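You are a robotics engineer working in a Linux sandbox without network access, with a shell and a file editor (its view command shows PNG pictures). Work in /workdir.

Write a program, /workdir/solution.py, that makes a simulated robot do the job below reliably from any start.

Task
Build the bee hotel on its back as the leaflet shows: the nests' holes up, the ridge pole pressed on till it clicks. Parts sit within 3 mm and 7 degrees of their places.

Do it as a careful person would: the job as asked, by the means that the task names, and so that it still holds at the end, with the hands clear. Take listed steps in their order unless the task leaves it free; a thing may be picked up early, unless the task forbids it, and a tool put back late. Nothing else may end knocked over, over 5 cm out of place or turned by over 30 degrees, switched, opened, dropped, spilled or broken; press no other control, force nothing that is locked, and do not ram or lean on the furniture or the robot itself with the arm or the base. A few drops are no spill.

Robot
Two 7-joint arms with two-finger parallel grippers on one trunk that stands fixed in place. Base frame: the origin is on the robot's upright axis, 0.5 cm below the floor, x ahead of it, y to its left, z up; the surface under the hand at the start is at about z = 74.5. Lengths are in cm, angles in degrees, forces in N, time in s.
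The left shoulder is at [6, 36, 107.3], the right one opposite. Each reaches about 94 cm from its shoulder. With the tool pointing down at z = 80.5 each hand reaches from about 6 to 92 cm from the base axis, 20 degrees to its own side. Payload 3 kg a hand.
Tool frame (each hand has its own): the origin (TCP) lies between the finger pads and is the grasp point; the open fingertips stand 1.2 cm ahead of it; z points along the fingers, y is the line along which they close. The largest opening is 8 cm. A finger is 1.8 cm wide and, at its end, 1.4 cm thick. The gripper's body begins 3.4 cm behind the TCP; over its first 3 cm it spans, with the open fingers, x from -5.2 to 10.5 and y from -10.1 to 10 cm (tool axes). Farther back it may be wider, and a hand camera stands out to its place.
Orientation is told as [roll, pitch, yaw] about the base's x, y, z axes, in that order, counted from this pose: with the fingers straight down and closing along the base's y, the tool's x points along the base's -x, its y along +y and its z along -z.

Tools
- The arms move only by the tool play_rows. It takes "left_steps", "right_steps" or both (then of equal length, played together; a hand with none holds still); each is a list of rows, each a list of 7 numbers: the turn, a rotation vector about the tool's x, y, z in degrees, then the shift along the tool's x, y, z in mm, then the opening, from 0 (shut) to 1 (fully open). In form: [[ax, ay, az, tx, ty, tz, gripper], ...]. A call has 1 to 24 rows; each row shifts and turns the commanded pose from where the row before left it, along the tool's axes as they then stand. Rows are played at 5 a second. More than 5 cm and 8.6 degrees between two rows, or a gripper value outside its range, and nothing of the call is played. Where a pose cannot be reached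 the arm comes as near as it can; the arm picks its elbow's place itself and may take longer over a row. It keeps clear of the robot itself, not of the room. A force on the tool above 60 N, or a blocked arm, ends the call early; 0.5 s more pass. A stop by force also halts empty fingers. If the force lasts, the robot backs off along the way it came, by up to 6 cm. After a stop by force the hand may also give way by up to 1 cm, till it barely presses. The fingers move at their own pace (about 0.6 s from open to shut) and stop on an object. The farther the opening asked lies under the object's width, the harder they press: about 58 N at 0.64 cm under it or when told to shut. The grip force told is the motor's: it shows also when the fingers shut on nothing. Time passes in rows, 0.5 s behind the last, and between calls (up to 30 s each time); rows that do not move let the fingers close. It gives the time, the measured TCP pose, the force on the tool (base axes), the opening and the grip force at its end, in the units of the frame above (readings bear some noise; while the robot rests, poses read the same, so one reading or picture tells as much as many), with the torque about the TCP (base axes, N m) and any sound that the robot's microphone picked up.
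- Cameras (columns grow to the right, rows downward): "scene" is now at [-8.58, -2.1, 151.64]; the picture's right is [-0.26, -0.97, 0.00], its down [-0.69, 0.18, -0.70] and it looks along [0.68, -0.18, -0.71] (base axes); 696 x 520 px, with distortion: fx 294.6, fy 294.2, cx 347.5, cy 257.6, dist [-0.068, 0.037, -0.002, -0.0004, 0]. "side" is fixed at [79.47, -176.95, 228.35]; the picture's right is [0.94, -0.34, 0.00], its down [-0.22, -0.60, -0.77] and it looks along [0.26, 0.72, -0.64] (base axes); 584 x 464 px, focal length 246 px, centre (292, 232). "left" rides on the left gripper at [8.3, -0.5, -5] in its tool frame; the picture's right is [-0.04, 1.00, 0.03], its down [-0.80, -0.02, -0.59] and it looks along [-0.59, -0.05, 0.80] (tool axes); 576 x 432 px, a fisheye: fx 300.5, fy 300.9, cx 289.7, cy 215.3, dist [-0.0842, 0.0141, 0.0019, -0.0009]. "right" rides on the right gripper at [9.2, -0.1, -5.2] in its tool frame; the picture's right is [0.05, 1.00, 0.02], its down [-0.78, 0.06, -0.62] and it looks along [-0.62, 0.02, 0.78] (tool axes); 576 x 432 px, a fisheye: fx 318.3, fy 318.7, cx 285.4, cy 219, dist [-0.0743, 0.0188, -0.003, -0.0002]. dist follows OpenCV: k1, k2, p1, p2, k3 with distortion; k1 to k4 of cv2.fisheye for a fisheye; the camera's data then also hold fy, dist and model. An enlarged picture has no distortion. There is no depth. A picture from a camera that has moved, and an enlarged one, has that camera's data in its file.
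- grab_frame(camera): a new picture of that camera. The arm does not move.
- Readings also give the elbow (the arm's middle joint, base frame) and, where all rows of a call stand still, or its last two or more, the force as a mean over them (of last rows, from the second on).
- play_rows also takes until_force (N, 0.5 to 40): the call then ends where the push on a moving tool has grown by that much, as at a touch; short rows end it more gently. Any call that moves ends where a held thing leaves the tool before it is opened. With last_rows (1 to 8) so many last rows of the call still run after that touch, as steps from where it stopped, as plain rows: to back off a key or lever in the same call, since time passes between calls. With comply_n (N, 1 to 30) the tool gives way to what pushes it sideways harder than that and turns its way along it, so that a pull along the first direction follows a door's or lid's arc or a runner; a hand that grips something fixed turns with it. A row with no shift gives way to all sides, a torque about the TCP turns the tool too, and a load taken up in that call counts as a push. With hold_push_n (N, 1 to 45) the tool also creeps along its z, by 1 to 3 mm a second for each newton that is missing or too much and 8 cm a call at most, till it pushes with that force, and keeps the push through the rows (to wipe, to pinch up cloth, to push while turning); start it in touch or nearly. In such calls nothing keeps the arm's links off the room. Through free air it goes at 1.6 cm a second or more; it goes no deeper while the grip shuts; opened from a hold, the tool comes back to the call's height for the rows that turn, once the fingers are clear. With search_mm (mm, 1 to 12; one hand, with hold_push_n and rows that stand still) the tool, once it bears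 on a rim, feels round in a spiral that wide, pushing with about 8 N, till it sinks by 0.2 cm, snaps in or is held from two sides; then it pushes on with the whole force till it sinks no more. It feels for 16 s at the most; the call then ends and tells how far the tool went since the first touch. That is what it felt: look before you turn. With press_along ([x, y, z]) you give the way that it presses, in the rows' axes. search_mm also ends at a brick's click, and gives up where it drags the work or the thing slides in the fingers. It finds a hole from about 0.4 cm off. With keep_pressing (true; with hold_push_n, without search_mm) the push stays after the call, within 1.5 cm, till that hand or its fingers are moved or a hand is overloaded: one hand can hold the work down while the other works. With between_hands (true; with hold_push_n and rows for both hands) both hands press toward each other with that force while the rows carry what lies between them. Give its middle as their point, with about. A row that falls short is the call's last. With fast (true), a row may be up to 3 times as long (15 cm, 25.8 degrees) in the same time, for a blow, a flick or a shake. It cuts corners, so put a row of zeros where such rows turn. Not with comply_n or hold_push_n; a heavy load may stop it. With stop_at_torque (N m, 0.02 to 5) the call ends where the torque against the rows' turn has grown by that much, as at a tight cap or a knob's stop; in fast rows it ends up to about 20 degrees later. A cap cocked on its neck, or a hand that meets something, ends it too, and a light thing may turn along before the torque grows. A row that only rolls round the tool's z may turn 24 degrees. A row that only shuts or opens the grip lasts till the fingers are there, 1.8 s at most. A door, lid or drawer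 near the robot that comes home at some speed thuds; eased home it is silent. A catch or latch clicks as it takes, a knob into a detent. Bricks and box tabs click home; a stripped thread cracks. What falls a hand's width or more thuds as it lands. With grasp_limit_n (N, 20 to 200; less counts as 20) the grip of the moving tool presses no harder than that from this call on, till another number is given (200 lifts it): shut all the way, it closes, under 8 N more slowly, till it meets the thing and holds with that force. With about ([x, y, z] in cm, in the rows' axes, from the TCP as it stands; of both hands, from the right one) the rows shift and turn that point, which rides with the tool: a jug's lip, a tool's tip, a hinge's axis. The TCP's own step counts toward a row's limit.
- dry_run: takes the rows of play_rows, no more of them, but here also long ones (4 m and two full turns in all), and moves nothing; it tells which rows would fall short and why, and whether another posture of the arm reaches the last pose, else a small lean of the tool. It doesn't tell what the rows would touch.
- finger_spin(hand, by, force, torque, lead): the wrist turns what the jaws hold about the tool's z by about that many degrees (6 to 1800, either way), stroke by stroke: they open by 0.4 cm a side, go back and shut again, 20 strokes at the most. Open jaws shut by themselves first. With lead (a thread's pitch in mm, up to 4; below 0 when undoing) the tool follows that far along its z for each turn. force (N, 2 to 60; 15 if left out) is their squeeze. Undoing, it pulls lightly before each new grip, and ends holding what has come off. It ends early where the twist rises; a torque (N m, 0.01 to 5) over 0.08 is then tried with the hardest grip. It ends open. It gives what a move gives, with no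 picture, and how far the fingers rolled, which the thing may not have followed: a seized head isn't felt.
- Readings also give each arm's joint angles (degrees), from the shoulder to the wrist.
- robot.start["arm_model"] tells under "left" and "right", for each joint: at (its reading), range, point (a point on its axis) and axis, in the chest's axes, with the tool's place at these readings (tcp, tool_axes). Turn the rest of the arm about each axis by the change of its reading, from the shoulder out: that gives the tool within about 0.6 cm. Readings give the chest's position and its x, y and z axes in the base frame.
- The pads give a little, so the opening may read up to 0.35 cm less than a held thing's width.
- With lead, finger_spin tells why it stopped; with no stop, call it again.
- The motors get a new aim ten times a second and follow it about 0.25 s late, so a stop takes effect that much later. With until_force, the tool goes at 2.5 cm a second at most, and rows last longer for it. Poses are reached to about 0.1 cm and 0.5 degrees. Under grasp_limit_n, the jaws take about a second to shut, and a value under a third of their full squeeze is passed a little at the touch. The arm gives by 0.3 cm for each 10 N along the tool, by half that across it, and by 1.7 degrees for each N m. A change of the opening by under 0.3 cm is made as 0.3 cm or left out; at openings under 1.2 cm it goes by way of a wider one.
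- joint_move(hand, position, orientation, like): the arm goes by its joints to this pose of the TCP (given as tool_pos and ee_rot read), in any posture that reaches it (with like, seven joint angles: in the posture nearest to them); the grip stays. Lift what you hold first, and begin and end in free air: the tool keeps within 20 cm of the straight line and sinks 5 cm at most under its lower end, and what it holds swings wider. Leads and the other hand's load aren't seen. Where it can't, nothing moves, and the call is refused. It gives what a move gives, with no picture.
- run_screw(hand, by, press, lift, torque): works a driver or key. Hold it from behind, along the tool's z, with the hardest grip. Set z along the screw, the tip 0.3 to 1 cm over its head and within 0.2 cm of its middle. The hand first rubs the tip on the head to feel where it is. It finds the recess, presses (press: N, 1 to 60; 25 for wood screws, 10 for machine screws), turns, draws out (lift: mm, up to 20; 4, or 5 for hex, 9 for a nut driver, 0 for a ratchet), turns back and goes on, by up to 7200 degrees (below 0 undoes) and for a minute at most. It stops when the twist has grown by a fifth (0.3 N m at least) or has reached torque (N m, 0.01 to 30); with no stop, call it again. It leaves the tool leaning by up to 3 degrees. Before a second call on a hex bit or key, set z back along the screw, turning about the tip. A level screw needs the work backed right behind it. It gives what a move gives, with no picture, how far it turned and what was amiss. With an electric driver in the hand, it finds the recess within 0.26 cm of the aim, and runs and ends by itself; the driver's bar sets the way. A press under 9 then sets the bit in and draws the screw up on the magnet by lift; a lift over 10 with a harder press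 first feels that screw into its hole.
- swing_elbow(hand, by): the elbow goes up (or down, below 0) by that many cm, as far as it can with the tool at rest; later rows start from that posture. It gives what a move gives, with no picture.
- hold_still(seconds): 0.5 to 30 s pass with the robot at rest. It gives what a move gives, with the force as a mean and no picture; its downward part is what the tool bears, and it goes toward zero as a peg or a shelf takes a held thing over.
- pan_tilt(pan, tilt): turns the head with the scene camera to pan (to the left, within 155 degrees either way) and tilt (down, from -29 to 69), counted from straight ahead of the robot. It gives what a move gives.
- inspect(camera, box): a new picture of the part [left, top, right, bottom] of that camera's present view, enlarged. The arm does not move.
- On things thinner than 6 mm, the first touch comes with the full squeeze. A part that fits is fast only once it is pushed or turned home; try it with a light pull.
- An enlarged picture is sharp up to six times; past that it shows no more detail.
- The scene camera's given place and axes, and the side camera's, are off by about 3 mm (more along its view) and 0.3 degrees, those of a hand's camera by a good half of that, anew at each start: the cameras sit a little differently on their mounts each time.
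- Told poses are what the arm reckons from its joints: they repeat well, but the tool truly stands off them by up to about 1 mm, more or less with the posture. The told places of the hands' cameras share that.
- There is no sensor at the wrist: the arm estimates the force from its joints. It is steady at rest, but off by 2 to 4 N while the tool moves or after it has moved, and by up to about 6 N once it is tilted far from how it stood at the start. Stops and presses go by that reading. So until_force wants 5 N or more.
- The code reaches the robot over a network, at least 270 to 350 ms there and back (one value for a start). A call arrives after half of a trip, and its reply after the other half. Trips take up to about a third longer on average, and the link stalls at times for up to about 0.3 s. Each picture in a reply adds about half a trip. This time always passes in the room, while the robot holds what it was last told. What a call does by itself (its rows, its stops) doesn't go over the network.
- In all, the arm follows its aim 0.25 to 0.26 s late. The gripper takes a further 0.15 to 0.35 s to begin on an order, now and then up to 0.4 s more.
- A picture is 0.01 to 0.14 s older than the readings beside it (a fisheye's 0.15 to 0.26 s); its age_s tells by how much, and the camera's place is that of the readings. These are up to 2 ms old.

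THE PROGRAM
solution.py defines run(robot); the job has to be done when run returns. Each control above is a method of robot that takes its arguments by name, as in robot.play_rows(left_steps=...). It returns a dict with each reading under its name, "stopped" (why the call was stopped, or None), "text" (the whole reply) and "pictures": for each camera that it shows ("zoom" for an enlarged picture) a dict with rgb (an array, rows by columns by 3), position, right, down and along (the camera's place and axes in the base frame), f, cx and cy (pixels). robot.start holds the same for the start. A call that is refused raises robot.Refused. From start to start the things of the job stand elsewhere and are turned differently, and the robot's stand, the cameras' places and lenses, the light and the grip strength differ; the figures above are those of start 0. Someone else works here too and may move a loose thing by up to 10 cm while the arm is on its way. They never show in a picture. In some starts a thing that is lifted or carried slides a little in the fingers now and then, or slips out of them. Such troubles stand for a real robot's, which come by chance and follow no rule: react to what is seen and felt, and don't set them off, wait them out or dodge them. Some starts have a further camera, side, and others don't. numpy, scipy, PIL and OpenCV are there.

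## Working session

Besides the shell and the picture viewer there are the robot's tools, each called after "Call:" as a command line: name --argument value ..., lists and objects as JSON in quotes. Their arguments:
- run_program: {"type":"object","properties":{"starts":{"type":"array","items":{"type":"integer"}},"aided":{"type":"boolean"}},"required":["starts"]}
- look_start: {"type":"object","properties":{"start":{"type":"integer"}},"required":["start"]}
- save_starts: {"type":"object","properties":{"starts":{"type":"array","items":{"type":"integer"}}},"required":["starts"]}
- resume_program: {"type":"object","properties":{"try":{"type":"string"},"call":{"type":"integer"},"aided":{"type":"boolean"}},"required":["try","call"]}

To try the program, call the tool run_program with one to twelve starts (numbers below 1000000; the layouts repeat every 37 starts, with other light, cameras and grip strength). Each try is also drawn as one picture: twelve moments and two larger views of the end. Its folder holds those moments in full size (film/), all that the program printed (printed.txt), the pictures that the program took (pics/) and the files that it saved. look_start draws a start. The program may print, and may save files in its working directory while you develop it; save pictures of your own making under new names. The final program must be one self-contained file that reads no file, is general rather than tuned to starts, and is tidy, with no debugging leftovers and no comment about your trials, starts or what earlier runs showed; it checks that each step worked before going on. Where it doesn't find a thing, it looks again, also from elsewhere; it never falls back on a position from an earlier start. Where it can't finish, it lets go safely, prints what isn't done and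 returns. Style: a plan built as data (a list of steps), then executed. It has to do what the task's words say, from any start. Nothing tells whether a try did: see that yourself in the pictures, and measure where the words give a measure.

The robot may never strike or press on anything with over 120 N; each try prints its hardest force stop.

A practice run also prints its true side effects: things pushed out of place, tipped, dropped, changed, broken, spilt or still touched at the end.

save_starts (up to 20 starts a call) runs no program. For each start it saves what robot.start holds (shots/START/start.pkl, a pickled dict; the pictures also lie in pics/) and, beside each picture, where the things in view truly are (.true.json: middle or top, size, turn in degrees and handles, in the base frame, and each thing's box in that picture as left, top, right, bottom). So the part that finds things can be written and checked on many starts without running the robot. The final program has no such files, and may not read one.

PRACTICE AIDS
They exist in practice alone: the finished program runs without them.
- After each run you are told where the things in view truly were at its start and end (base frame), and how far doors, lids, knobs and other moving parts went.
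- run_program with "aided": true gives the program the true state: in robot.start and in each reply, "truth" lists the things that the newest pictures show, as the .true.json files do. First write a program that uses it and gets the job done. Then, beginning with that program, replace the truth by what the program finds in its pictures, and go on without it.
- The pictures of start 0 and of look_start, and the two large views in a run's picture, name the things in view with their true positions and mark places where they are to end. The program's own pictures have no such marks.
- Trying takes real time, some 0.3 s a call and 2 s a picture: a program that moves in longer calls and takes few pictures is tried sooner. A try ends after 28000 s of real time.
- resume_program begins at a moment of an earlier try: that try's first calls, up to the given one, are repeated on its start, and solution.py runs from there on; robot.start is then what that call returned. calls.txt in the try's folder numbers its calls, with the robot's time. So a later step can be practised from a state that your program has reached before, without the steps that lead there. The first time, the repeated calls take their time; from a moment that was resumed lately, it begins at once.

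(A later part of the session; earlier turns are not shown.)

```bash
cd /workdir && cat src/e_bench.py src/f_routes.py
```

```text
# ---------------------------------------------------------------------------- what is on the table

KIT = {"drilled log": 4, "cane bundle": 4, "nest block": 1, "gable block": 1, "roof board": 2,
       "green divider": 2, "white divider": 2, "ridge pole": 1}
RACKED = ("white divider", "green divider", "roof board")
NESTS = ("drilled log", "cane bundle", "nest block")
USUAL_TABLE = 74.3
WORK_AREA = np.array([(32.0, -84.0), (102.0, 76.0)])


def grid(area, spacing, heights):
    return box(*(np.arange(low, high, spacing) for low, high in area.T), heights)


def area_seen(view, height):
    points = grid(WORK_AREA, 2.0, [height])
    points = points[view.frames(view.project(points)) & (unit(view.eye - points)[:, 2] > 0.5), :2]
    return np.array([points.min(axis=0) - 3, points.max(axis=0) + 3]) if len(points) else WORK_AREA / 9


def belief(found):
    """How well a picture bears a thing out; SURE and more means that it is there."""
    return found.edges * min(1.0, 0.3 + found.colour)


SURE = 0.42


class Bench:
    """What is known of the table and the things on it."""

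    def __init__(self):
        self.shapes = make_shapes()
        self.cheeks = {kind: make_cheeks(self.shapes[kind].size) for kind in RACKED}
        self.table, self.shell, self.leaflet = USUAL_TABLE, None, None
        self.parts, self.racks = [], []
        self.let_downs = []                   # places where a part seemed to be, and was not
        self.footprints = np.zeros((0, 2))    # points that are known to be on the table

    def imagined(self):
        """A copy on which things can be moved in thought."""
        other = copy.copy(self)
        other.shell, other.parts = copy.copy(self.shell), [copy.copy(part) for part in self.parts]
        for part in other.parts:
            part.known_way_up = True
        return other

    def without(self, parts):
        other = copy.copy(self)
        other.parts = [part for part in self.parts if part not in parts]
        return other

    def things(self, but=None):
        things = [thing for thing in [self.shell, self.leaflet, *self.parts, *self.racks] if thing and thing is not but]
        if but and but.kind == "hotel":
            return [thing for thing in things if thing.seat is None and thing is not self.shell]
        return things

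    def hotel(self):
        """The shell with what is built in, as one thing; the nests and the roof sit too loosely to go by."""
        shape = self.shell.shape
        for part in self.parts:
            if part.seat is not None:
                shape = shape.joined(part.shape, part.seat, drawn=part.kind not in (*NESTS, "roof board"))
        return Thing("hotel", shape, self.shell.at, self.shell.scale)

    def loose(self, kind):
        """The parts of a kind that are not built in yet, those near the shell first."""
        parts = [part for part in self.parts if part.kind == kind and part.seat is None]
        return sorted(parts, key=lambda part: gap(part.at, self.shell.at))

    def missing(self):
        counts = {kind: count - sum(part.kind == kind for part in self.parts) for kind, count in KIT.items()}
        return {kind: count for kind, count in counts.items() if count}

    def in_shell(self, seat):
        return self.shell.at @ scaled(seat, self.shell.scale)

    def shift_shell(self, at):
        self.shell.at = at
        for part in self.parts:
            if part.seat is not None:
                part.at = self.in_shell(part.seat)

    def add(self, part):
        self.parts.append(part)
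        self.racks += [part.rack] if part.rack else []
        self.footprints = np.vstack([self.footprints, part.place(part.shape.corners)[:, :2]])

    def forget(self, part):
        self.parts.remove(part)
        self.let_downs.append(part.middle)
        self.racks = [rack for rack in self.racks if rack is not part.rack]

    def inset(self, points):
        """How far the points lie inside what is known to be table."""
        sides = ConvexHull(self.footprints).equations
        return -(points @ sides[:, :2].T + sides[:, 2]).max(axis=-1)

    def find_leaflet(self, views):
        """Finds the leaflet as the face that is paler all round than what lies just beyond its border."""
        depth, width, height = LEAFLET
        rim = border(rectangle(5, 5))[::4]
        inner, outer = ((rim[:, 0] + way * 0.4 * rim[:, 1] + (5, 0)) / 10 @ [(depth, 0, height), (0, width, 0)] for way in (1, -1))
        places, yaws = grid(np.array([(60, -60), (112, 50)]), 2.0, [self.table]), np.arange(-45, 46, 5)
        scores = np.zeros((len(yaws), len(places)))
        for view in views:
            pale = np.log(cv2.GaussianBlur(view.image.min(axis=2), (0, 0), 1.5) + 15)
            for row, yaw in enumerate(yaws):
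                near, far = (view.project(places[:, None] + apply(turn(Z * yaw), points)) for points in (inner, outer))
                scores[row] += np.mean(np.clip(sample(pale, near) - sample(pale, far), -0.3, 0.7) * view.frames(far), axis=1)
        row, column = np.unravel_index(scores.argmax(), scores.shape)
        if scores.max() > 0.1 * len(views):
            self.leaflet = Thing("leaflet", self.shapes["leaflet"], flat_pose(*places[column], yaws[row]), 1.0)
            fit(self.leaflet, views, play=(0.8, 0.8, 0.5, 0.1, 1.0, 2.0), scale_play=0.02)

    def find_shell(self, views):
        """Finds the shell by its square rim, turned as the pictures agree, or as little as may be once it is known."""
        shape, known, rated = self.shapes["shell"], self.shell, []
        scales = (known.scale,) if known else (0.88, 0.92, 0.96, 1.0, 1.04, 1.08)
        spots = [(*found, view) for view in views
                 for found in spot(shape, shape.upright, view, self.table, scales, area_seen(view, self.table + RIM), 2)]
        for (_, at, scale, view), quarter in itertools.product(sorted(spots, key=lambda found: -found[0])[:5], range(4)):
            shell = Thing("shell", shape, at @ turn(Z * 90 * quarter), scale)
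            if not known or angle_between(known.at, shell.at) < 50:
                built = [part.copy(shell.at @ scaled(part.seat, scale)) for part in self.parts if part.seat is not None]
                fit(shell, [view], built, scale_play=0.0 if known else 0.02)
                found = match(shell, view, built)
                if view.frames(view.project(shell.skin)).mean() > 0.85 and belief(found) > SURE:
                    rated.append((belief(found) * (1 if built else found.share), shell))

        def backing(entry):
            own, shell = entry
            alike = [score for score, other in rated if gap(other.at, shell.at) < 2 and angle_between(other.at, shell.at) < 10]
            return (sum(alike) + SURE) / (len(alike) + 1), own

        if rated:
            _, shell = max(rated, key=backing)
            self.shell = known or shell
            self.shift_shell(shell.at)
            self.footprints = np.vstack([self.footprints, shell.place(shape.corners)[:, :2]])
        return bool(rated)

    def beliefs(self, part, views):
        """How well each of the pictures that should show a part bears it out."""
        others = [*self.things(but=part), *filter(None, [part.rack])]
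        for view in views:
            if view.frames(view.project(part.middle)) and match(part, view, others).share > 0.4:
                trial = part.copy(part.at)
                fit(trial, [view], others, STANDING if part.kind not in RACKED else LOOSELY)
                yield belief(match(trial, view, others))

    def is_gone(self, part, views):
        return max(self.beliefs(part, views), default=1) < SURE

    def sightings(self, kind, view, usual):
        """What may be parts of this kind in a picture, resting as they usually do or else otherwise."""
        shape, scale = self.shapes[kind], self.shell.scale
        rests = [(shape.upright, RACK_FLOOR * scale)] * (kind in RACKED) + [(rest, 0) for rest in shape.rests[:2]]
        rests = rests[::-1] if kind == "ridge pole" else rests
        for rest, raised in rests[:1] if usual else rests[1:]:
            area = area_seen(view, self.table + rest.height)
            for score, at, _ in spot(shape, rest, view, self.table + raised, (scale,), area, 12 if shape.colour == "white" else KIT[kind] + 3):
                part = Thing(kind, shape, at, scale)
                if not self.taken(part):
                    part.rack = Thing("rack", self.cheeks[kind], at, scale) if raised else None
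                    others = self.things() + ([part.rack] if raised else [])
                    fit(part, [view], others)
                    found = match(part, view, others)
                    if found.share > 0.4 and belief(found) > SURE:
                        yield score * belief(found), part, view

    def taken(self, part):
        """Whether the room that a part would take up is that of something known."""
        core = part.middle + 0.7 * (part.skin[::7] - part.middle)
        return any(np.mean(thing.depth(core) < (-0.1 if thing.kind == "rack" else 0.15)) > 0.05 for thing in self.things())

    def find_parts(self, views):
        """Adds those of the missing parts that the pictures agree on; a plain shape takes more evidence."""
        for usual, kind in itertools.product((True, False), KIT):
            sightings = [found for view in views if kind in self.missing() for found in self.sightings(kind, view, usual)]
            rated = []
            for score, part, view in sorted(sightings, key=lambda found: -found[0]):
                if all(np.linalg.norm(other.middle - part.middle) > 1.2 for _, other in rated):
                    beliefs = list(self.beliefs(part, [other for other in views if other is not view]))
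                    doubt = sum(np.linalg.norm(place - part.middle) < 3 for place in self.let_downs)
                    rated.append((score + (sum(beliefs) + 0.4) / (len(beliefs) + 1) - 0.15 * doubt, part))
            for evidence, part in sorted(rated, key=lambda found: -found[0]):
                enough = 0.65 if kind in NESTS and part.stands else 0.95
                if kind in self.missing() and evidence > enough and not self.taken(part):
                    self.add(part)

    def cloud(self, but=None):
        """Points on top of everything that stands on the table."""
        points = np.vstack([np.zeros((0, 3)), *(thing.skin for thing in self.things(but))])
        points = points[np.argsort(-points[:, 2])]
        return points[np.unique(np.rint(points[:, :2] / 0.15) @ (1, 1e4), return_index=True)[1]]


# ---------------------------------------------------------------------------- routes


def hand_points(opening, spacing=3.0):
    return np.vstack([box(*(np.linspace(a, b, int((b - a) / spacing) + 2) for a, b in zip(low, high)))
                      for low, high in hand_boxes(opening)])


BODY_CORNERS = np.vstack([box(*corners.T) for corners in hand_boxes(0)[6:]])


def raised_to(tool, level):
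    return shifted(tool, Z * max(0.0, level - tool[2, 3]))


def route(bench, arm, goal):
    """Waypoints that take the hand and its load to a pose, as low as things allow and round the leaflet."""
    corner, cloud = np.array([0, -130]), bench.cloud(but=arm.load)
    movable = [part for part in bench.parts if part.seat is None and part is not arm.load and not part.rack]
    relief = np.full((160, 260), bench.table + max((part.rest.height for part in movable), default=0))

    def cells(points):
        return tuple(np.clip(np.rint(points[:, :2] - corner), 0, np.subtract(relief.shape, 1)).astype(int).T)

    np.maximum.at(relief, cells(cloud), cloud[:, 2])
    relief = ndimage.maximum_filter(relief, 3) + 1.3
    points = hand_points(max(arm.asked, arm.opening))
    if arm.load:
        points = np.vstack([points, apply(inverse(arm.tool), arm.load.skin)])
    start, best = arm.tool, (np.inf, None)
    for bend in (0, 10, 20, 30):
        straight = arm.between(start, goal, stride=2)
        halfway = straight[len(straight) // 2]
        ends = [start, *[shifted(halfway, -bend * arm.outward(halfway[:3, 3]))] * bool(bend), goal]
        way = [tool for a, b in zip(ends, ends[1:]) for tool in arm.between(a, b, stride=1.5)]
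        level = -np.inf
        for tool in way:
            placed = np.vstack([apply(tool, points), arm.wrist(tool) + box(*[(-4, -1.5, 1.5, 4)] * 2, [-WRIST_RADIUS])])
            level = max(level, tool[2, 3] + np.max(relief[cells(placed)] - placed[:, 2]))
        cost = level + 0.15 * bend + 100 * any(arm.stretch(raised_to(tool, level)) > FULL_STRETCH + 0.3 for tool in way)
        best = min(best, (cost, [raised_to(tool, level) for tool in ends] + [goal]), key=lambda entry: entry[0])
        if level < bench.table + 20 and cost < level + 50:
            break
    return best[1]


def box_gap(points, boxes, enough):
    """How far these boxes stay from the points, up to a gap that is enough."""
    low, high = boxes.transpose(1, 0, 2)
    for k in (2, 0, 1):
        points = points[(points[:, k] > low[:, k].min() - enough) & (points[:, k] < high[:, k].max() + enough)]
    beyond = np.maximum(np.maximum(low[..., None] - points.T, points.T - high[..., None]), 0)
    return np.sqrt(np.einsum("ijk,ijk->ik", beyond, beyond).min(initial=enough ** 2))


def clearance(arm, tool, opening, cloud):
    """How far the fingers, and how far the rest of the hand, stay from these points."""
    cloud = cloud[cloud[:, 2] > min(tool[2, 3] - 4, apply(tool, BODY_CORNERS)[:, 2].min() - 1.5)]
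    points, boxes = apply(inverse(tool), cloud), hand_boxes(opening)
    offsets = cloud - arm.wrist(tool)
    wrist = np.sqrt(np.einsum("ij,ij->i", offsets, offsets).min(initial=1e4)) - WRIST_RADIUS
    return box_gap(points, boxes[:6], 2.0), min(box_gap(points, boxes[6:], 2.0), wrist)
```

```bash
cd /workdir && cat src/g_planner.py
```

```text
# ---------------------------------------------------------------------------- the plan

# A part's seat is in the shell's frame.  It meets its guide at the height "entry", and till then
# it comes down "aside" further out, clear of its neighbours.  It may be turned by "period".
# Where it is "snug", a finger has to nudge a nest aside, and the jaws open as little as they can.
Step = namedtuple("Step", "kind seat period entry aside snug clicks", defaults=[RIM, 0.0, False, False])
ANY_WAY = 15

PLAN = [
    *(Step("white divider", flat_pose(0, side * PITCH / 2, FLOOR), 180) for side in (1, -1)),
    *(Step("green divider", flat_pose(side * PITCH / 2, 0, FLOOR, 90), 180) for side in (1, -1)),
    Step("nest block", flat_pose(0, 0, FLOOR), 180),
    *(Step("cane bundle", flat_pose(x, y, FLOOR), ANY_WAY) for x, y in ring(PITCH, 4)),
    *(Step("drilled log", flat_pose(x, y, FLOOR), ANY_WAY) for x, y in rectangle(PITCH, PITCH)),
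    Step("gable block", flat_pose(0, GABLE_PEG[1] - GABLE_BORE, FLOOR), 360, PEG_TOP, 0.5, snug=True),
    *(Step("roof board", roof_seat(side), 180, PEG_TOP, 0.3) for side in (1, -1)),
    Step("ridge pole", flat_pose(0, RIDGE_PEG, FLOOR), ANY_WAY, PEG_TOP, 0.5, clicks=True),
]

# A hold is the part's pose in the tool frame.
Grip = namedtuple("Grip", "cost arm hold clamp")
# One carry of a part: to its "seat", where it is let go so far "short" of the floor, to the other
# "hand", which takes it "next", or to a better place on the "table"; or else a "shove" along the table.
Hop = namedtuple("Hop", "cost grip to goal short next", defaults=[0.0, None])

RELEASE_GAP, SNUG_GAP = 0.6, 0.35
PITCHES = (0, 12, -12, 18, -18, 24, -24, 33, -33, 41, -41)
MIDDLE = np.array([54.0, 0.0])    # where both hands work at ease
MEETING_HEIGHT = 23.0


def cheapest(options):
    return min((option for option in options if option and np.isfinite(option.cost)), key=lambda option: option.cost, default=None)


@functools.lru_cache(maxsize=64)
def holds(shape, resting, scale):
    """The ways to hold a part that rests in the given one of its ways: (cost, hold, clamp)."""
    rest, found = shape.rests[resting], []
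    for clamp, flip, pitch in itertools.product(rest.clamps, (-90, 90), PITCHES):
        tips = np.multiply(clamp.tips, scale)
        lowest = FINGERTIP * np.cos(np.radians(pitch)) + 0.9 * abs(np.sin(np.radians(pitch)))
        height = max(tips[2] + FINGERTIP - 0.012 * abs(pitch), lowest + 0.15)
        hold = inverse(tool_pose((*tips[:2], height), clamp.yaw + flip, clamp.askew) @ turn(Y * pitch)) @ scaled(rest.pose, scale)
        if box_gap(apply(hold, shape.skin * scale), hand_boxes(0.0)[6:], 0.2) > 0.15:
            found.append((abs(pitch) / 15 + 2 * max(0, -hold[0, 2]) * (resting == 0) + clamp.cost, hold, clamp))
    return found


def swung(part, grip):
    """The pose that a part takes as the jaws shut on it."""
    frame = pose((part.at @ inverse(grip.hold))[:3, 3], (part.at @ inverse(part.rest.pose))[:3, :3])
    return nudge(np.r_[0, 0, 0, grip.clamp.askew], frame) @ part.at


class Planner:
    """Works out how to get one part from where it is toward its seat."""

    def __init__(self, bench, arms, part, keep_free=np.zeros((0, 3))):
        self.bench, self.arms, self.part = bench, arms, part
        self.cloud, self.known = np.vstack([bench.cloud(but=part), keep_free]), {}
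        self.ground = cKDTree(self.cloud[:, :2])

    def room(self, at):
        """How far the part would stand from its nearest neighbour."""
        skin = self.part.copy(at).skin
        return self.ground.query(skin[::1 + len(skin) // 150, :2], distance_upper_bound=3)[0].min()

    def strain(self, arm, tool, opening):
        """How awkward a pose of the hand is; infinite if it is out of reach or there is no room."""
        key = arm.side, (tool.round(2) + 0.0).tobytes(), opening
            self.known[key] = np.inf
            if arm.reaches(tool):
                fingers, body = clearance(arm, tool, opening, self.cloud)
                body = min(body, apply(tool, BODY_CORNERS)[:, 2].min() - self.bench.table)
                if fingers > 0.03 and body > 0.3:
                    self.known[key] = (max(0, arm.stretch(tool) - EASY_STRETCH) + max(0, abs(arm.roll(tool)) - 90) / 60
                                       + 6 * max(0, 0.45 - fingers) + max(0, 1.5 - body) + arm.bad_luck(tool))

    def strain_at(self, grip, at, clear_by):
        return self.strain(grip.arm, at @ inverse(grip.hold), min(FULL_OPENING, grip.clamp.width * self.part.scale + clear_by))

    def grips(self, at, arms=None, costs=(0, SHOVE)):
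        """The grips by which the part can be taken from this pose, of the clamps within these costs."""
        part = self.part.copy(at)
        grips = [Grip(cost, arm, hold, clamp) for cost, hold, clamp in holds(part.shape, part.resting, part.scale)
                 if costs[0] <= clamp.cost < costs[1] for arm in arms or self.arms]
        grips = [grip._replace(cost=grip.cost + self.strain_at(grip, at, grip.clamp.slack)) for grip in grips]
        grips = [grip for grip in grips if np.isfinite(grip.cost) and (not grip.clamp.askew.any() or self.room(swung(part, grip)) > 0.4)]
        return sorted(grips, key=lambda grip: grip.cost)

    def to_seat(self, grips, step):
        best = None
        grips = [grip for grip in grips if grip.clamp.cost < ROUGH and grip.hold[2, 2] < -0.7]
        for short, yaw in itertools.product(0.35 * np.arange(5, -1, -1), range(0, 360, step.period)):
            seat = step.seat @ turn(Z * yaw)
            at = self.bench.in_shell(shifted(seat, Z * short))
            for grip in grips:
                if not best or grip.cost + 1.5 * short < best.cost:
                    cost = grip.cost + 1.5 * short + self.strain_at(grip, at, -SNUG_GAP if step.snug else RELEASE_GAP)
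                    best = cheapest([best, Hop(cost, grip, "seat", seat, short)])
        return best

    def to_hand(self, grips, step):
        """A lying part is turned upright in the air, where the other hand takes it from above."""
        hops = []
        for grip in grips:
            way = inverse(grip.hold)[:3, 2]
            at = flat_pose(*MIDDLE, self.bench.table + MEETING_HEIGHT, -90 * grip.arm.sign - heading(way))
            if grip.clamp.cost < ROUGH and -0.45 < way[2] < 0.25 and len(hops) < 2 and np.isfinite(self.strain_at(grip, at, PICK_GAP)):
                giver = apply(at @ inverse(grip.hold), hand_points(grip.clamp.width + PICK_GAP, spacing=0.6))
                takes = []
                for take in self.grips(at, [arm for arm in self.arms if arm is not grip.arm], costs=(0, ROUGH))[:36]:
                    room = min(clearance(take.arm, at @ inverse(take.hold), take.clamp.width + PICK_GAP, giver))
                    takes += [take._replace(cost=take.cost + 2 * max(0, 2 - room))] * bool(room > 0.4)
                onward = self.to_seat(takes, step)
                take = onward.grip if onward else cheapest(takes)
                if take:
                    hops.append(Hop(grip.cost + (onward.cost if onward else take.cost + 14), grip, "hand", at, next=take))
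        return cheapest(hops)

    def free_spots(self, count=18):
        radius = np.linalg.norm((self.part.skin - self.part.middle)[:, :2], axis=1).max()
        spots = grid(WORK_AREA, 2.0, [0])[:, :2]
        room, inset = self.ground.query(spots)[0], self.bench.inset(spots)
        costs = np.linalg.norm((spots - MIDDLE) * (1.3, 1), axis=1) - 4 * np.minimum(room - radius, 5) - 2 * np.minimum(inset, 8)
        costs[(room < 4) | (inset < min(radius, 3))] = np.inf
        while np.isfinite(costs.min()) and count:
            yield spots[costs.argmin()]
            costs[np.linalg.norm(spots - spots[costs.argmin()], axis=1) < 6] = np.inf
            count -= 1

    def to_table(self, grips, onward=cheapest):
        """A free place from which the hop that onward(grips) gives is possible."""
        best, tried = None, 0
        for x, y in self.free_spots() if grips else ():
            hops = []
            for yaw in range(0, 360, 20):
                at = flat_pose(x, y, self.bench.table, yaw) @ scaled(self.part.rest.pose, self.part.scale)
                extra = 5 + angle_between(at, self.part.at) / 200
                if self.room(at) > 1.5:
                    hops.append(cheapest(Hop(grip.cost + self.strain_at(grip, at, PICK_GAP) + extra, grip, "table", at) for grip in grips[:8]))
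            hops = sorted(filter(None, hops), key=lambda hop: hop.cost)[::3][:4]
            sequels = [onward(self.grips(hop.goal, costs=(0, ROUGH))) for hop in hops]
            best = cheapest([best, *(hop._replace(cost=hop.cost + then.cost) for hop, then in zip(hops, sequels) if then)])
            tried += bool(hops)
            if tried == 6 or best and best.cost < grips[0].cost + 10 + 2 * tried:
                break
        return best

    def shove(self):
        """A push along its length that takes a lying part to where it can be gripped."""
        part, hops = self.part, []
        length, width = np.ptp(part.rest.outline[:, 0], axis=0) * part.scale
        for end in (-1, 1):
            way = -end * (part.at @ inverse(part.rest.pose))[:3, 0]
            grips = [grip for grip in self.grips(part.at, costs=(SHOVE, np.inf)) if grip.clamp.tips[0] * end > 0]
            for far in np.arange(1.5, 18, 1.5) if grips else ():
                goal, middle = shifted(part.at, way * far), (part.middle + way * far)[:2]
                if self.ground.query(middle + way[:2] * length / 2)[0] < width / 2 - 0.4 or self.bench.inset(middle) < -1:
                    break
                hops += [Hop(grip.cost + self.strain_at(grip, shifted(goal, 2 * way), 0) + far / 4 + then.cost, grip, "shove", goal)
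                         for then in self.grips(goal)[:1] for grip in grips[:8]]
        return cheapest(hops)

    def aside(self, held=None):
        return self.to_table([held] if held else self.grips(self.part.at))

    def next_hop(self, step, held=None):
        grips = [held] if held else self.grips(self.part.at)
        onward = functools.partial(self.to_seat if self.part.stands else self.to_hand, step=step)
        hop = onward(grips) if self.part.known_way_up else None
        if hop and (held or hop.cost < 8):
            return hop
        return cheapest([hop, self.to_table(grips, onward)]) or (None if held else self.shove())


def next_move(bench, arms, step):
    """The part to carry next for a step, and its hop: one of the step's kind, or else a neighbour that is in its way."""
    parts = bench.loose(step.kind)
    for part in parts:
        hop = Planner(bench, arms, part).next_hop(step)
        if hop:
            return part, hop
    for part in parts:
        if not Planner(bench, arms, part).grips(part.at):
            others = [other for other in bench.parts if other.seat is None and other.kind != step.kind]
            others = sorted(others, key=lambda other: np.linalg.norm(other.middle - part.middle))[:3]
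            for some in [*([other] for other in others), others[:2], others]:
                if some and Planner(bench.without(some), arms, part).grips(part.at):
                    hop = Planner(bench, arms, some[0], some[0].skin).aside()
                    if hop:
                        return some[0], hop
    return None, None


def rehearse(bench, arms, steps):
    """What these steps would cost on an imagined bench; the nests are taken to be easy."""
    cost = 0.0
    for step in steps:
        part = None
        for _ in range(0 if step.kind in NESTS else 5):
            part, hop = next_move(bench, arms, step)
            if hop and hop.to == "hand":
                cost += hop.grip.cost + 1
                part.at = hop.goal
                hop = Planner(bench, arms, part).next_hop(step, hop.next)
            if not hop or hop.to == "seat":
                cost += hop.cost if hop else 100
                break
            cost += hop.grip.cost + 1
            part.at = hop.goal
        for part in [part] if part and part.kind == step.kind else bench.loose(step.kind)[:1]:
            part.seat, part.at = step.seat, bench.in_shell(step.seat)
    return cost


# Sliding the shell by a wall along some poses, once the parts in the way are off the swept area.
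Drag = namedtuple("Drag", "cost grip way in_the_way swept")


def floor_plan(shell):
    return ConvexHull(shell.shape.corners[:, :2] * shell.scale)


def stays(thing):
    return thing.kind in ("rack", "leaflet", *RACKED)


def shell_moves(bench, arms, steps):
    """Shifts and turns of the shell, each with a rough cost of building it there, best first."""
    shell, outline = bench.shell, floor_plan(bench.shell)
    moves = box(np.arange(-26, 7, 2), np.arange(-20, 25, 2), np.arange(-120, 121, 15))
    costs = 3 * moves.any(axis=1) + 0.1 * np.hypot(*moves[:, :2].T) + 0.02 * np.abs(moves[:, 2])
    middles = (shell.at[:2, 3] + moves[:, :2]) @ (1, 1j)
    spins = np.exp(1j * np.radians(heading(shell.at[:3, 0]) + moves[:, 2]))

    def seen_from_shell(points):
        return (np.atleast_2d(points)[:, :2] @ (1, 1j) - middles[:, None]) / spins[:, None]

    def distances(point, others):
        return np.abs(seen_from_shell(others) - shell.scale * complex(*point[:2])).min(axis=1)

    corners = middles[:, None] + spins[:, None] * (outline.points[outline.vertices] @ (1, 1j))
    costs[bench.inset(np.dstack([corners.real, corners.imag])).min(axis=1) < -4] = np.inf
    for thing in filter(stays, bench.things()):
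        corners = seen_from_shell(thing.place(thing.shape.corners))
        room = np.max([corners.real * x + corners.imag * y + offset for x, y, offset in outline.equations], axis=0).min(axis=1)
        costs[(room < 0.3) & moves.any(axis=1)] = np.inf
    for step in steps:
        fetches = [max((np.linalg.norm((part.middle - arm.shoulder)[:2]) for part in bench.loose(step.kind)), default=0) for arm in arms]
        costs += np.min([np.interp(distances(step.seat[:3, 3], arm.shoulder), (75, 79, 80, 120), (0, 2.5, 8, 60))
                         + (fetch > max(min(fetches), 78)) * (3 if step.kind in RACKED else 0.6)
                         for arm, fetch in zip(arms, fetches)], axis=0)
        if bench.leaflet:
            costs += np.maximum(0, 11 - distances(step.seat[:3, 3], bench.leaflet.skin[bench.leaflet.shape.skin[:, 2] < 0.1][::3]))
    for pole in bench.loose("ridge pole"):
        level = pole.at @ inverse(scaled(pole.rest.pose, pole.scale))
        hand = apply(level, box([0], np.linspace(-9, 9, 7), [0]))
        costs += np.maximum(0, 4 - np.min([distances(point, hand) for point in ring(11, 16, (0, 2))], axis=0))
    return [(costs[index], moves[index]) for index in np.argsort(costs)]


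def drag_by(bench, arms, move, grips):
    """How the shell can be shifted and turned by so much, if it can."""
    shell = bench.shell
    count = int(max(np.hypot(*move[:2]) / 2, abs(move[2]) / 7.5)) + 2
    way = [shifted(shell.at, (*some[:2], 0)) @ turn(Z * some[2]) for some in np.linspace(0, move, count)[1:]]
    outline = floor_plan(shell)

    def room(thing, poses):
        points = thing.skin[::max(1, len(thing.shape.skin) // 150)]
        return min((apply(inverse(at), points)[:, :2] @ outline.equations[:, :2].T + outline.equations[:, 2]).max(axis=1).min() for at in poses)

    met = [thing for thing in bench.things(but=shell) if thing.seat is None and room(thing, way) < min(1.2, room(thing, [shell.at]) - 0.3)]
    if any(map(stays, met)):
        return None
    others = [thing.skin for thing in bench.things(but=shell) if thing.seat is None and thing not in met]
    for grip in grips:
        tools = [at @ inverse(grip.hold) for at in way]
        if all(grip.arm.reaches(tool) for tool in tools) and all(min(clearance(grip.arm, tool, 3, np.vstack(others))) > 0.5 for tool in tools):
            floor = shell.shape.skin[shell.shape.skin[:, 2] < 0.1][::5] * shell.scale
            return Drag(grip.cost / 2 + 2 * len(met), grip, way, met, np.vstack([apply(at, floor) for at in way]))
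    return None


def rehearse_drag(bench, arms, drag, steps):
    imagined = bench.imagined()
    for part in drag.in_the_way:
        twin = imagined.parts[bench.parts.index(part)]
        hop = Planner(imagined, arms, twin, drag.swept).aside()
        if not hop:
            return np.inf
        twin.at = hop.goal
    imagined.shift_shell(drag.way[-1])
    return rehearse(imagined, arms, steps)


def plan_drag(bench, arms, steps):
    """Where the shell had best be slid so that the seats and the parts are in reach; None if it may stay."""
    grips = Planner(bench, arms, bench.shell).grips(bench.shell.at)[:30]
    moves = shell_moves(bench, arms, steps)
    least = next(cost for cost, move in moves if not move.any()) + rehearse(bench.imagined(), arms, steps) / 2
    best, tried = None, []
    for cost, move in moves[:1500]:
        if cost + 3 > least or len(tried) == (5 if least < 50 else 12):
            break
        drag = all(np.linalg.norm((move - other) / (1, 1, 5)) > 5 for other in tried) and drag_by(bench, arms, move, grips)
        if drag and cost + drag.cost + 3 < least:
            tried.append(move)
            total = cost + drag.cost + rehearse_drag(bench, arms, drag, steps) / 2
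            if total < least:
                best, least = drag, total
    return best
```

```bash
cd /workdir && cat src/h_scout.py
```

```text
# ---------------------------------------------------------------------------- looking about

SURVEY_HEIGHT = 117.0
SURVEY_SPOTS = ((49, 58), (68, 48), (49, 35), (68, 16), (49, 12))
# The looks at the shell that tell how a camera sits: distance, yaw off the arm's line, slant.
GAUGING_LOOKS = ((34, 0, 30), (18, 0, 48), (20, 0, 4), (19, 45, 46), (20, 90, 24), (19, -45, 46),
                 (20, -100, 36), (19, -180, 24), (30, -180, 4))
# How far a pose is likely to be off, how far it may be, and the match that ends the search at once.
Plays = namedtuple("Plays", "narrow wide enough")
ON_TABLE = Plays((0.25, 0.25, 0.15, 0.1, 0.1, 3.0), (0.6, 0.6, 0.2, 0.1, 0.1, 12.0), 0.72)
OFF_TABLE = Plays(LOOSELY, (0.4, 0.4, 0.4, 3.0, 3.0, 10.0), 0.72)
IN_FINGERS = Plays((0.12, 0.04, 0.08, 0.3, 0.5, 1.0), (0.5, 0.12, 0.5, 0.7, 5.0, 3.0), 0.92)
TURNED = Plays(LOOSELY, (0.8, 0.8, 0.5, 5.0, 5.0, 20.0), 0.8)
IN_SEAT = Plays((0.08, 0.08, 0.06, 0.3, 0.3, 1.5), (0.2, 0.2, 1.2, 2.0, 2.0, 10.0), 0.7)
SHELL_PLAYS = Plays((0.15, 0.15, 0.15, 0.03, 0.03, 0.6), (0.8, 0.8, 0.2, 0.03, 0.03, 4.0), 0.62)
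SCATTER = np.random.default_rng(1).permuted(np.linspace([-1.25] * 6, 1.25, 16), axis=0)
HOLE_SHADE = 0.7    # a hole is darker than this, against the face round it


class Scout:
    """Moves the arms about and keeps the bench up to date."""

    def __init__(self, robot):
        self.arms = [Arm(robot, side) for side in ("left", "right")]
        self.bench = Bench()
        self.witness = None    # the arm that stands by to watch the other one
        self.wary = False      # whether the step in hand has had a hitch

    def go(self, arm, goal):
        """A hand that lies level, or is to, tips over at a place where its wrist has room."""
        self.witness = None if arm is self.witness else self.witness
        tipping = (arm.tool[2, 2] > -0.55) != (goal[2, 2] > -0.55)
        roomy = tool_pose((MIDDLE[0], 28 * arm.sign, self.bench.table + MEETING_HEIGHT + 3), -90 * arm.sign)
        for stop in [roomy] * bool(tipping) + [goal]:
            arm.move(*route(self.bench, arm, stop), stride=3.0 if arm.load else 4.5)

    def park(self, arm):
        """Takes an arm out of the other's way, and unwinds it; a load stays over the table."""
        height = self.bench.table + (18 if arm.load and not arm.wound_up() else 39)
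        home = tool_pose((34, 58 * arm.sign, height))
        if arm.load:
            spots = grid(WORK_AREA, 2.0, [height])
            home = tool_pose(min(spots[self.bench.inset(spots[:, :2]) > 2], key=lambda spot: gap(pose(spot), home)))
        try:
            if gap(arm.tool, home) > 3:
                self.go(arm, home)
        except Setback as trouble:
            if isinstance(trouble, Lost) or arm.tool[2, 3] < self.bench.table + 16:
                raise
        if arm.wound_up(60 if arm.load else 15) or gap(arm.tool, home) > 3:
            arm.unwind(raised_to(home, self.bench.table + 39))

    def travel(self, arm, goal, meeting=None):
        if not self.witness or self.witness is arm or gap(arm.tool, goal) > 4 or angle_between(arm.tool, goal) > 15:
            for other in self.arms:
                if other not in (arm, meeting) or other.wound_up() and not other.load:
                    self.park(other)
        self.go(arm, goal)

    def look_from(self, arm, tool, points=None):
        arm.asked = arm.asked if arm.load else FULL_OPENING
        self.travel(arm, tool)
        return arm.look(points)

    def can_look_from(self, arm, tool):
        return (arm.reaches(tool, FULL_STRETCH - 1) and tool[2, 3] > self.bench.table + 12
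                and min(clearance(arm, tool, FULL_OPENING, self.bench.cloud())) > 1.9)

    def overview(self, shift=(0, 0)):
        """Enlarged pictures of the whole table; the leaflet is looked for on the way."""
        views, wide = [], []
        for arm, (x, y) in itertools.product([arm for arm in self.arms if not arm.load], np.add(SURVEY_SPOTS, shift)):
            stretch = [(x + ahead, y * arm.sign, USUAL_TABLE + 4) for ahead in (-11, 48)]
            views.append(self.look_from(arm, tool_pose((x, y * arm.sign, SURVEY_HEIGHT)), stretch))
            if not self.bench.leaflet and x < 60 and y < 45:
                wide.append(arm.look())
        if wide:
            self.bench.find_leaflet(wide)
        return views

    def gauge(self, arm):
        """Measures the shell's size and place, and how the arm's camera sits, from several sides."""
        bench, shell, views = self.bench, self.bench.shell, []
        for distance, yaw, slant in GAUGING_LOOKS:
            point = shell.place((0, 2, RIM))
            tool = arm.aimed_at(point, distance, heading(arm.outward(point)) + yaw * arm.sign, slant)
            if self.can_look_from(arm, tool):
                views.append(self.look_from(arm, tool, shell.skin if distance > 25 else None))
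        if len(views) < 2:
            return
        trial, doubt = shell.copy(shell.at), 0.15 if any(other.gauged for other in self.arms) else 1.0
        for some in (views[:1], views[:2], views):
            fit(trial, some, bench.things(but=shell), (0.4, 0.4, 0.5 * doubt, 0.03, 0.03, 1.0),
                scale_play=0.015 * doubt, lens=len(some) > 1, searches=2)
        if np.mean([belief(match(trial, view, bench.things(but=shell))) for view in views]) < SURE:
            arm.lens_fix = np.eye(4)
            raise Lost("the shell is not where it was seen")
        for thing in [shell, *bench.parts]:
            thing.scale = trial.scale
        bench.shift_shell(trial.at)
        bench.table, arm.gauged = trial.at[2, 3], len(views) > 4

    def survey(self):
        """Finds the shell and the loose parts, from other places too if one is missing."""
        bench, seen = self.bench, False
        for shift in ((0, 0), (7, -7), (-6, 8)):
            views = self.overview(shift)
            seen |= bench.find_shell(views)
            if seen:
                if not any(arm.gauged for arm in self.arms):
                    self.gauge(min(self.arms, key=lambda arm: np.linalg.norm(arm.shoulder - bench.shell.middle)))
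                for part in list(bench.parts):
                    if part.seat is None and not self.holder(part) and bench.is_gone(part, views):
                        bench.forget(part)
                bench.find_parts(views)
                if not bench.missing():
                    return
        if not seen:
            raise Lost("the shell is nowhere to be seen")

    def holder(self, part):
        return next((arm for arm in self.arms if arm.load is part), None)

    def plays(self, thing):
        level = thing.at @ inverse(scaled(thing.rest.pose, thing.scale))
        return ON_TABLE if level[2, 2] > 0.999 and level[2, 3] < self.bench.table + 0.4 else OFF_TABLE

    def screens(self, thing):
        """What may hide a thing from a camera."""
        return self.bench.things(but=thing) + [Hand(arm.tool, arm.opening) for arm in self.arms if arm.load]

    def refit(self, thing, views, plays, frame=None):
        """A thing's pose as some pictures show it: within the narrow play, unless the wide one fits clearly better."""
        others, frame = self.screens(thing), pose(thing.middle) if frame is None else frame
        guesses = [(np.zeros(6), [plays.narrow]), (np.zeros(6), [plays.wide, np.multiply(plays.wide, 0.3)]),
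                   *((dice * plays.wide, [np.multiply(plays.wide, 0.5), np.multiply(plays.wide, 0.3)]) for dice in SCATTER)]
        best = (0.0, None)
        for count, (step, stages) in enumerate(guesses):
            trial = thing.copy(nudge(step, frame) @ thing.at)
            for play in stages:
                fit(trial, views, others, play, frame, searches=3 - len(stages))
            found = Match(*np.mean([match(trial, view, others) for view in views], axis=0))
            if found.edges > best[0] + 0.05 and belief(found) > SURE:
                best = found.edges, trial.at
            if best[0] > max(0.55, plays.enough - 0.05 * count):
                break
        if best[1] is None:
            raise Lost(f"the {thing.kind} is not where it should be", thing)
        return best[1]

    def call_witness(self, holder, part):
        """Brings the other hand to where it sees a part from the side, as the holder's camera cannot."""
        arm = next(arm for arm in self.arms if arm is not holder)
        limb = cKDTree(np.vstack([apply(holder.tool, hand_points(0.0)), along(holder.wrist(holder.tool), holder.read("elbow"), 3)]))
        screens, options = [Hand(holder.tool, holder.opening), *self.bench.things(but=part)], []
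        for distance, yaw, slant in itertools.product((38, 46), range(20, 161, 10), (52, 64)):
            tool = arm.aimed_at(part.middle - 4 * Z, distance, -yaw * arm.sign, slant)
            if ((tool[1, 3] - part.middle[1]) * arm.sign > 8 and self.can_look_from(arm, tool)
                    and limb.query(apply(tool, hand_points(FULL_OPENING)))[0].min() > 10):
                view = arm.sight.moved_to(tool)
                worth = view.sees(part.skin[::5], screens).mean() * abs(unit(view.eye - part.middle) @ holder.tool[:3, 1])
                options.append((worth - abs(arm.roll(tool)) / 600 - distance / 200, tool))
        for _, tool in sorted(options, key=lambda option: -option[0])[:12:2]:
            with contextlib.suppress(Setback):
                if not arm.load and arm.can_go(tool):
                    self.go(arm, tool)
                    self.witness = arm
                    return
        self.park(arm)

    def check_shell(self, view):
        """Sees where the shell is now, if enough of it shows."""
        bench, shell = self.bench, self.bench.shell
        bench.shift_shell(flat_pose(*shell.at[:3, 3], heading(shell.at[:3, 0])))
        hotel = bench.hotel()
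        if len(view.edges(hotel, bench.things(but=hotel)).points) > 110:
            hotel.at = shifted(hotel.at, Z * (bench.table - hotel.at[2, 3]))
            bench.shift_shell(self.refit(hotel, [view], SHELL_PLAYS))

    def views_at_shell(self, arm, part):
        """Pictures of a part in or over the shell, which is checked in the first and lines up the witness's."""
        views = [arm.look()]
        self.check_shell(views[0])
        if (part.kind in RACKED or self.wary) and not self.witness:
            self.call_witness(arm, part)
        if self.witness:
            hotel = self.bench.hotel()
            view = self.witness.look(np.vstack([part.skin, hotel.skin]))
            with contextlib.suppress(Lost):
                views.append(view.moved_to(hotel.at @ inverse(self.refit(hotel, [view], SHELL_PLAYS)) @ view.tool))
        return views

    def find_way_up(self, part):
        """Looks at the ends of a lying part, and turns its model so that the holes are where they show."""
        bench, shape, shades = self.bench, part.shape, {}
        mouth = shape.mouths.mean(axis=0)
        face = shape.skin[np.abs(shape.skin[:, 2] - mouth[2]) < 0.7] * (0.8, 0.8, 0) + Z * mouth[2]

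        def turned(flip, twist=0):
            level = pose(part.middle, (part.at @ inverse(part.rest.pose))[:3, :3])
            return part.copy(nudge(np.r_[0, 0, 0, Z * flip], level) @ part.at @ turn(Z * twist))

        def lightness(view, points):
            return np.maximum(sample(view.image, view.project(points)) @ LIGHTS[shape.colour], 1)

        for aside, flip, arm in itertools.product((0, 20, -20, 40, -40, 55, -55), (0, 180), self.arms):
            point = turned(flip).place(mouth)
            tool = arm.aimed_at(point, 24, heading(part.middle - point) + aside, 46)
            if (flip not in shades and self.can_look_from(arm, tool)
                    and arm.sight.moved_to(tool).sees(turned(flip).place(shape.mouths), bench.things(but=part)).all()):
                view = self.look_from(arm, tool, part.skin)
                part.at = self.refit(part, [view], self.plays(part))
                shades[flip] = min((np.mean(lightness(view, turned(flip, twist).place(shape.mouths)))
                                    / np.percentile(lightness(view, turned(flip).place(face)), 70), twist) for twist in shape.twists)
                if shades[flip][0] < HOLE_SHADE / 2:
                    break
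        flip = min((0, 180), key=lambda flip: shades.get(flip, (HOLE_SHADE, 0)))
        part.at, part.known_way_up = turned(flip, shades.get(flip, (0, 0))[1]).at, bool(shades)
```

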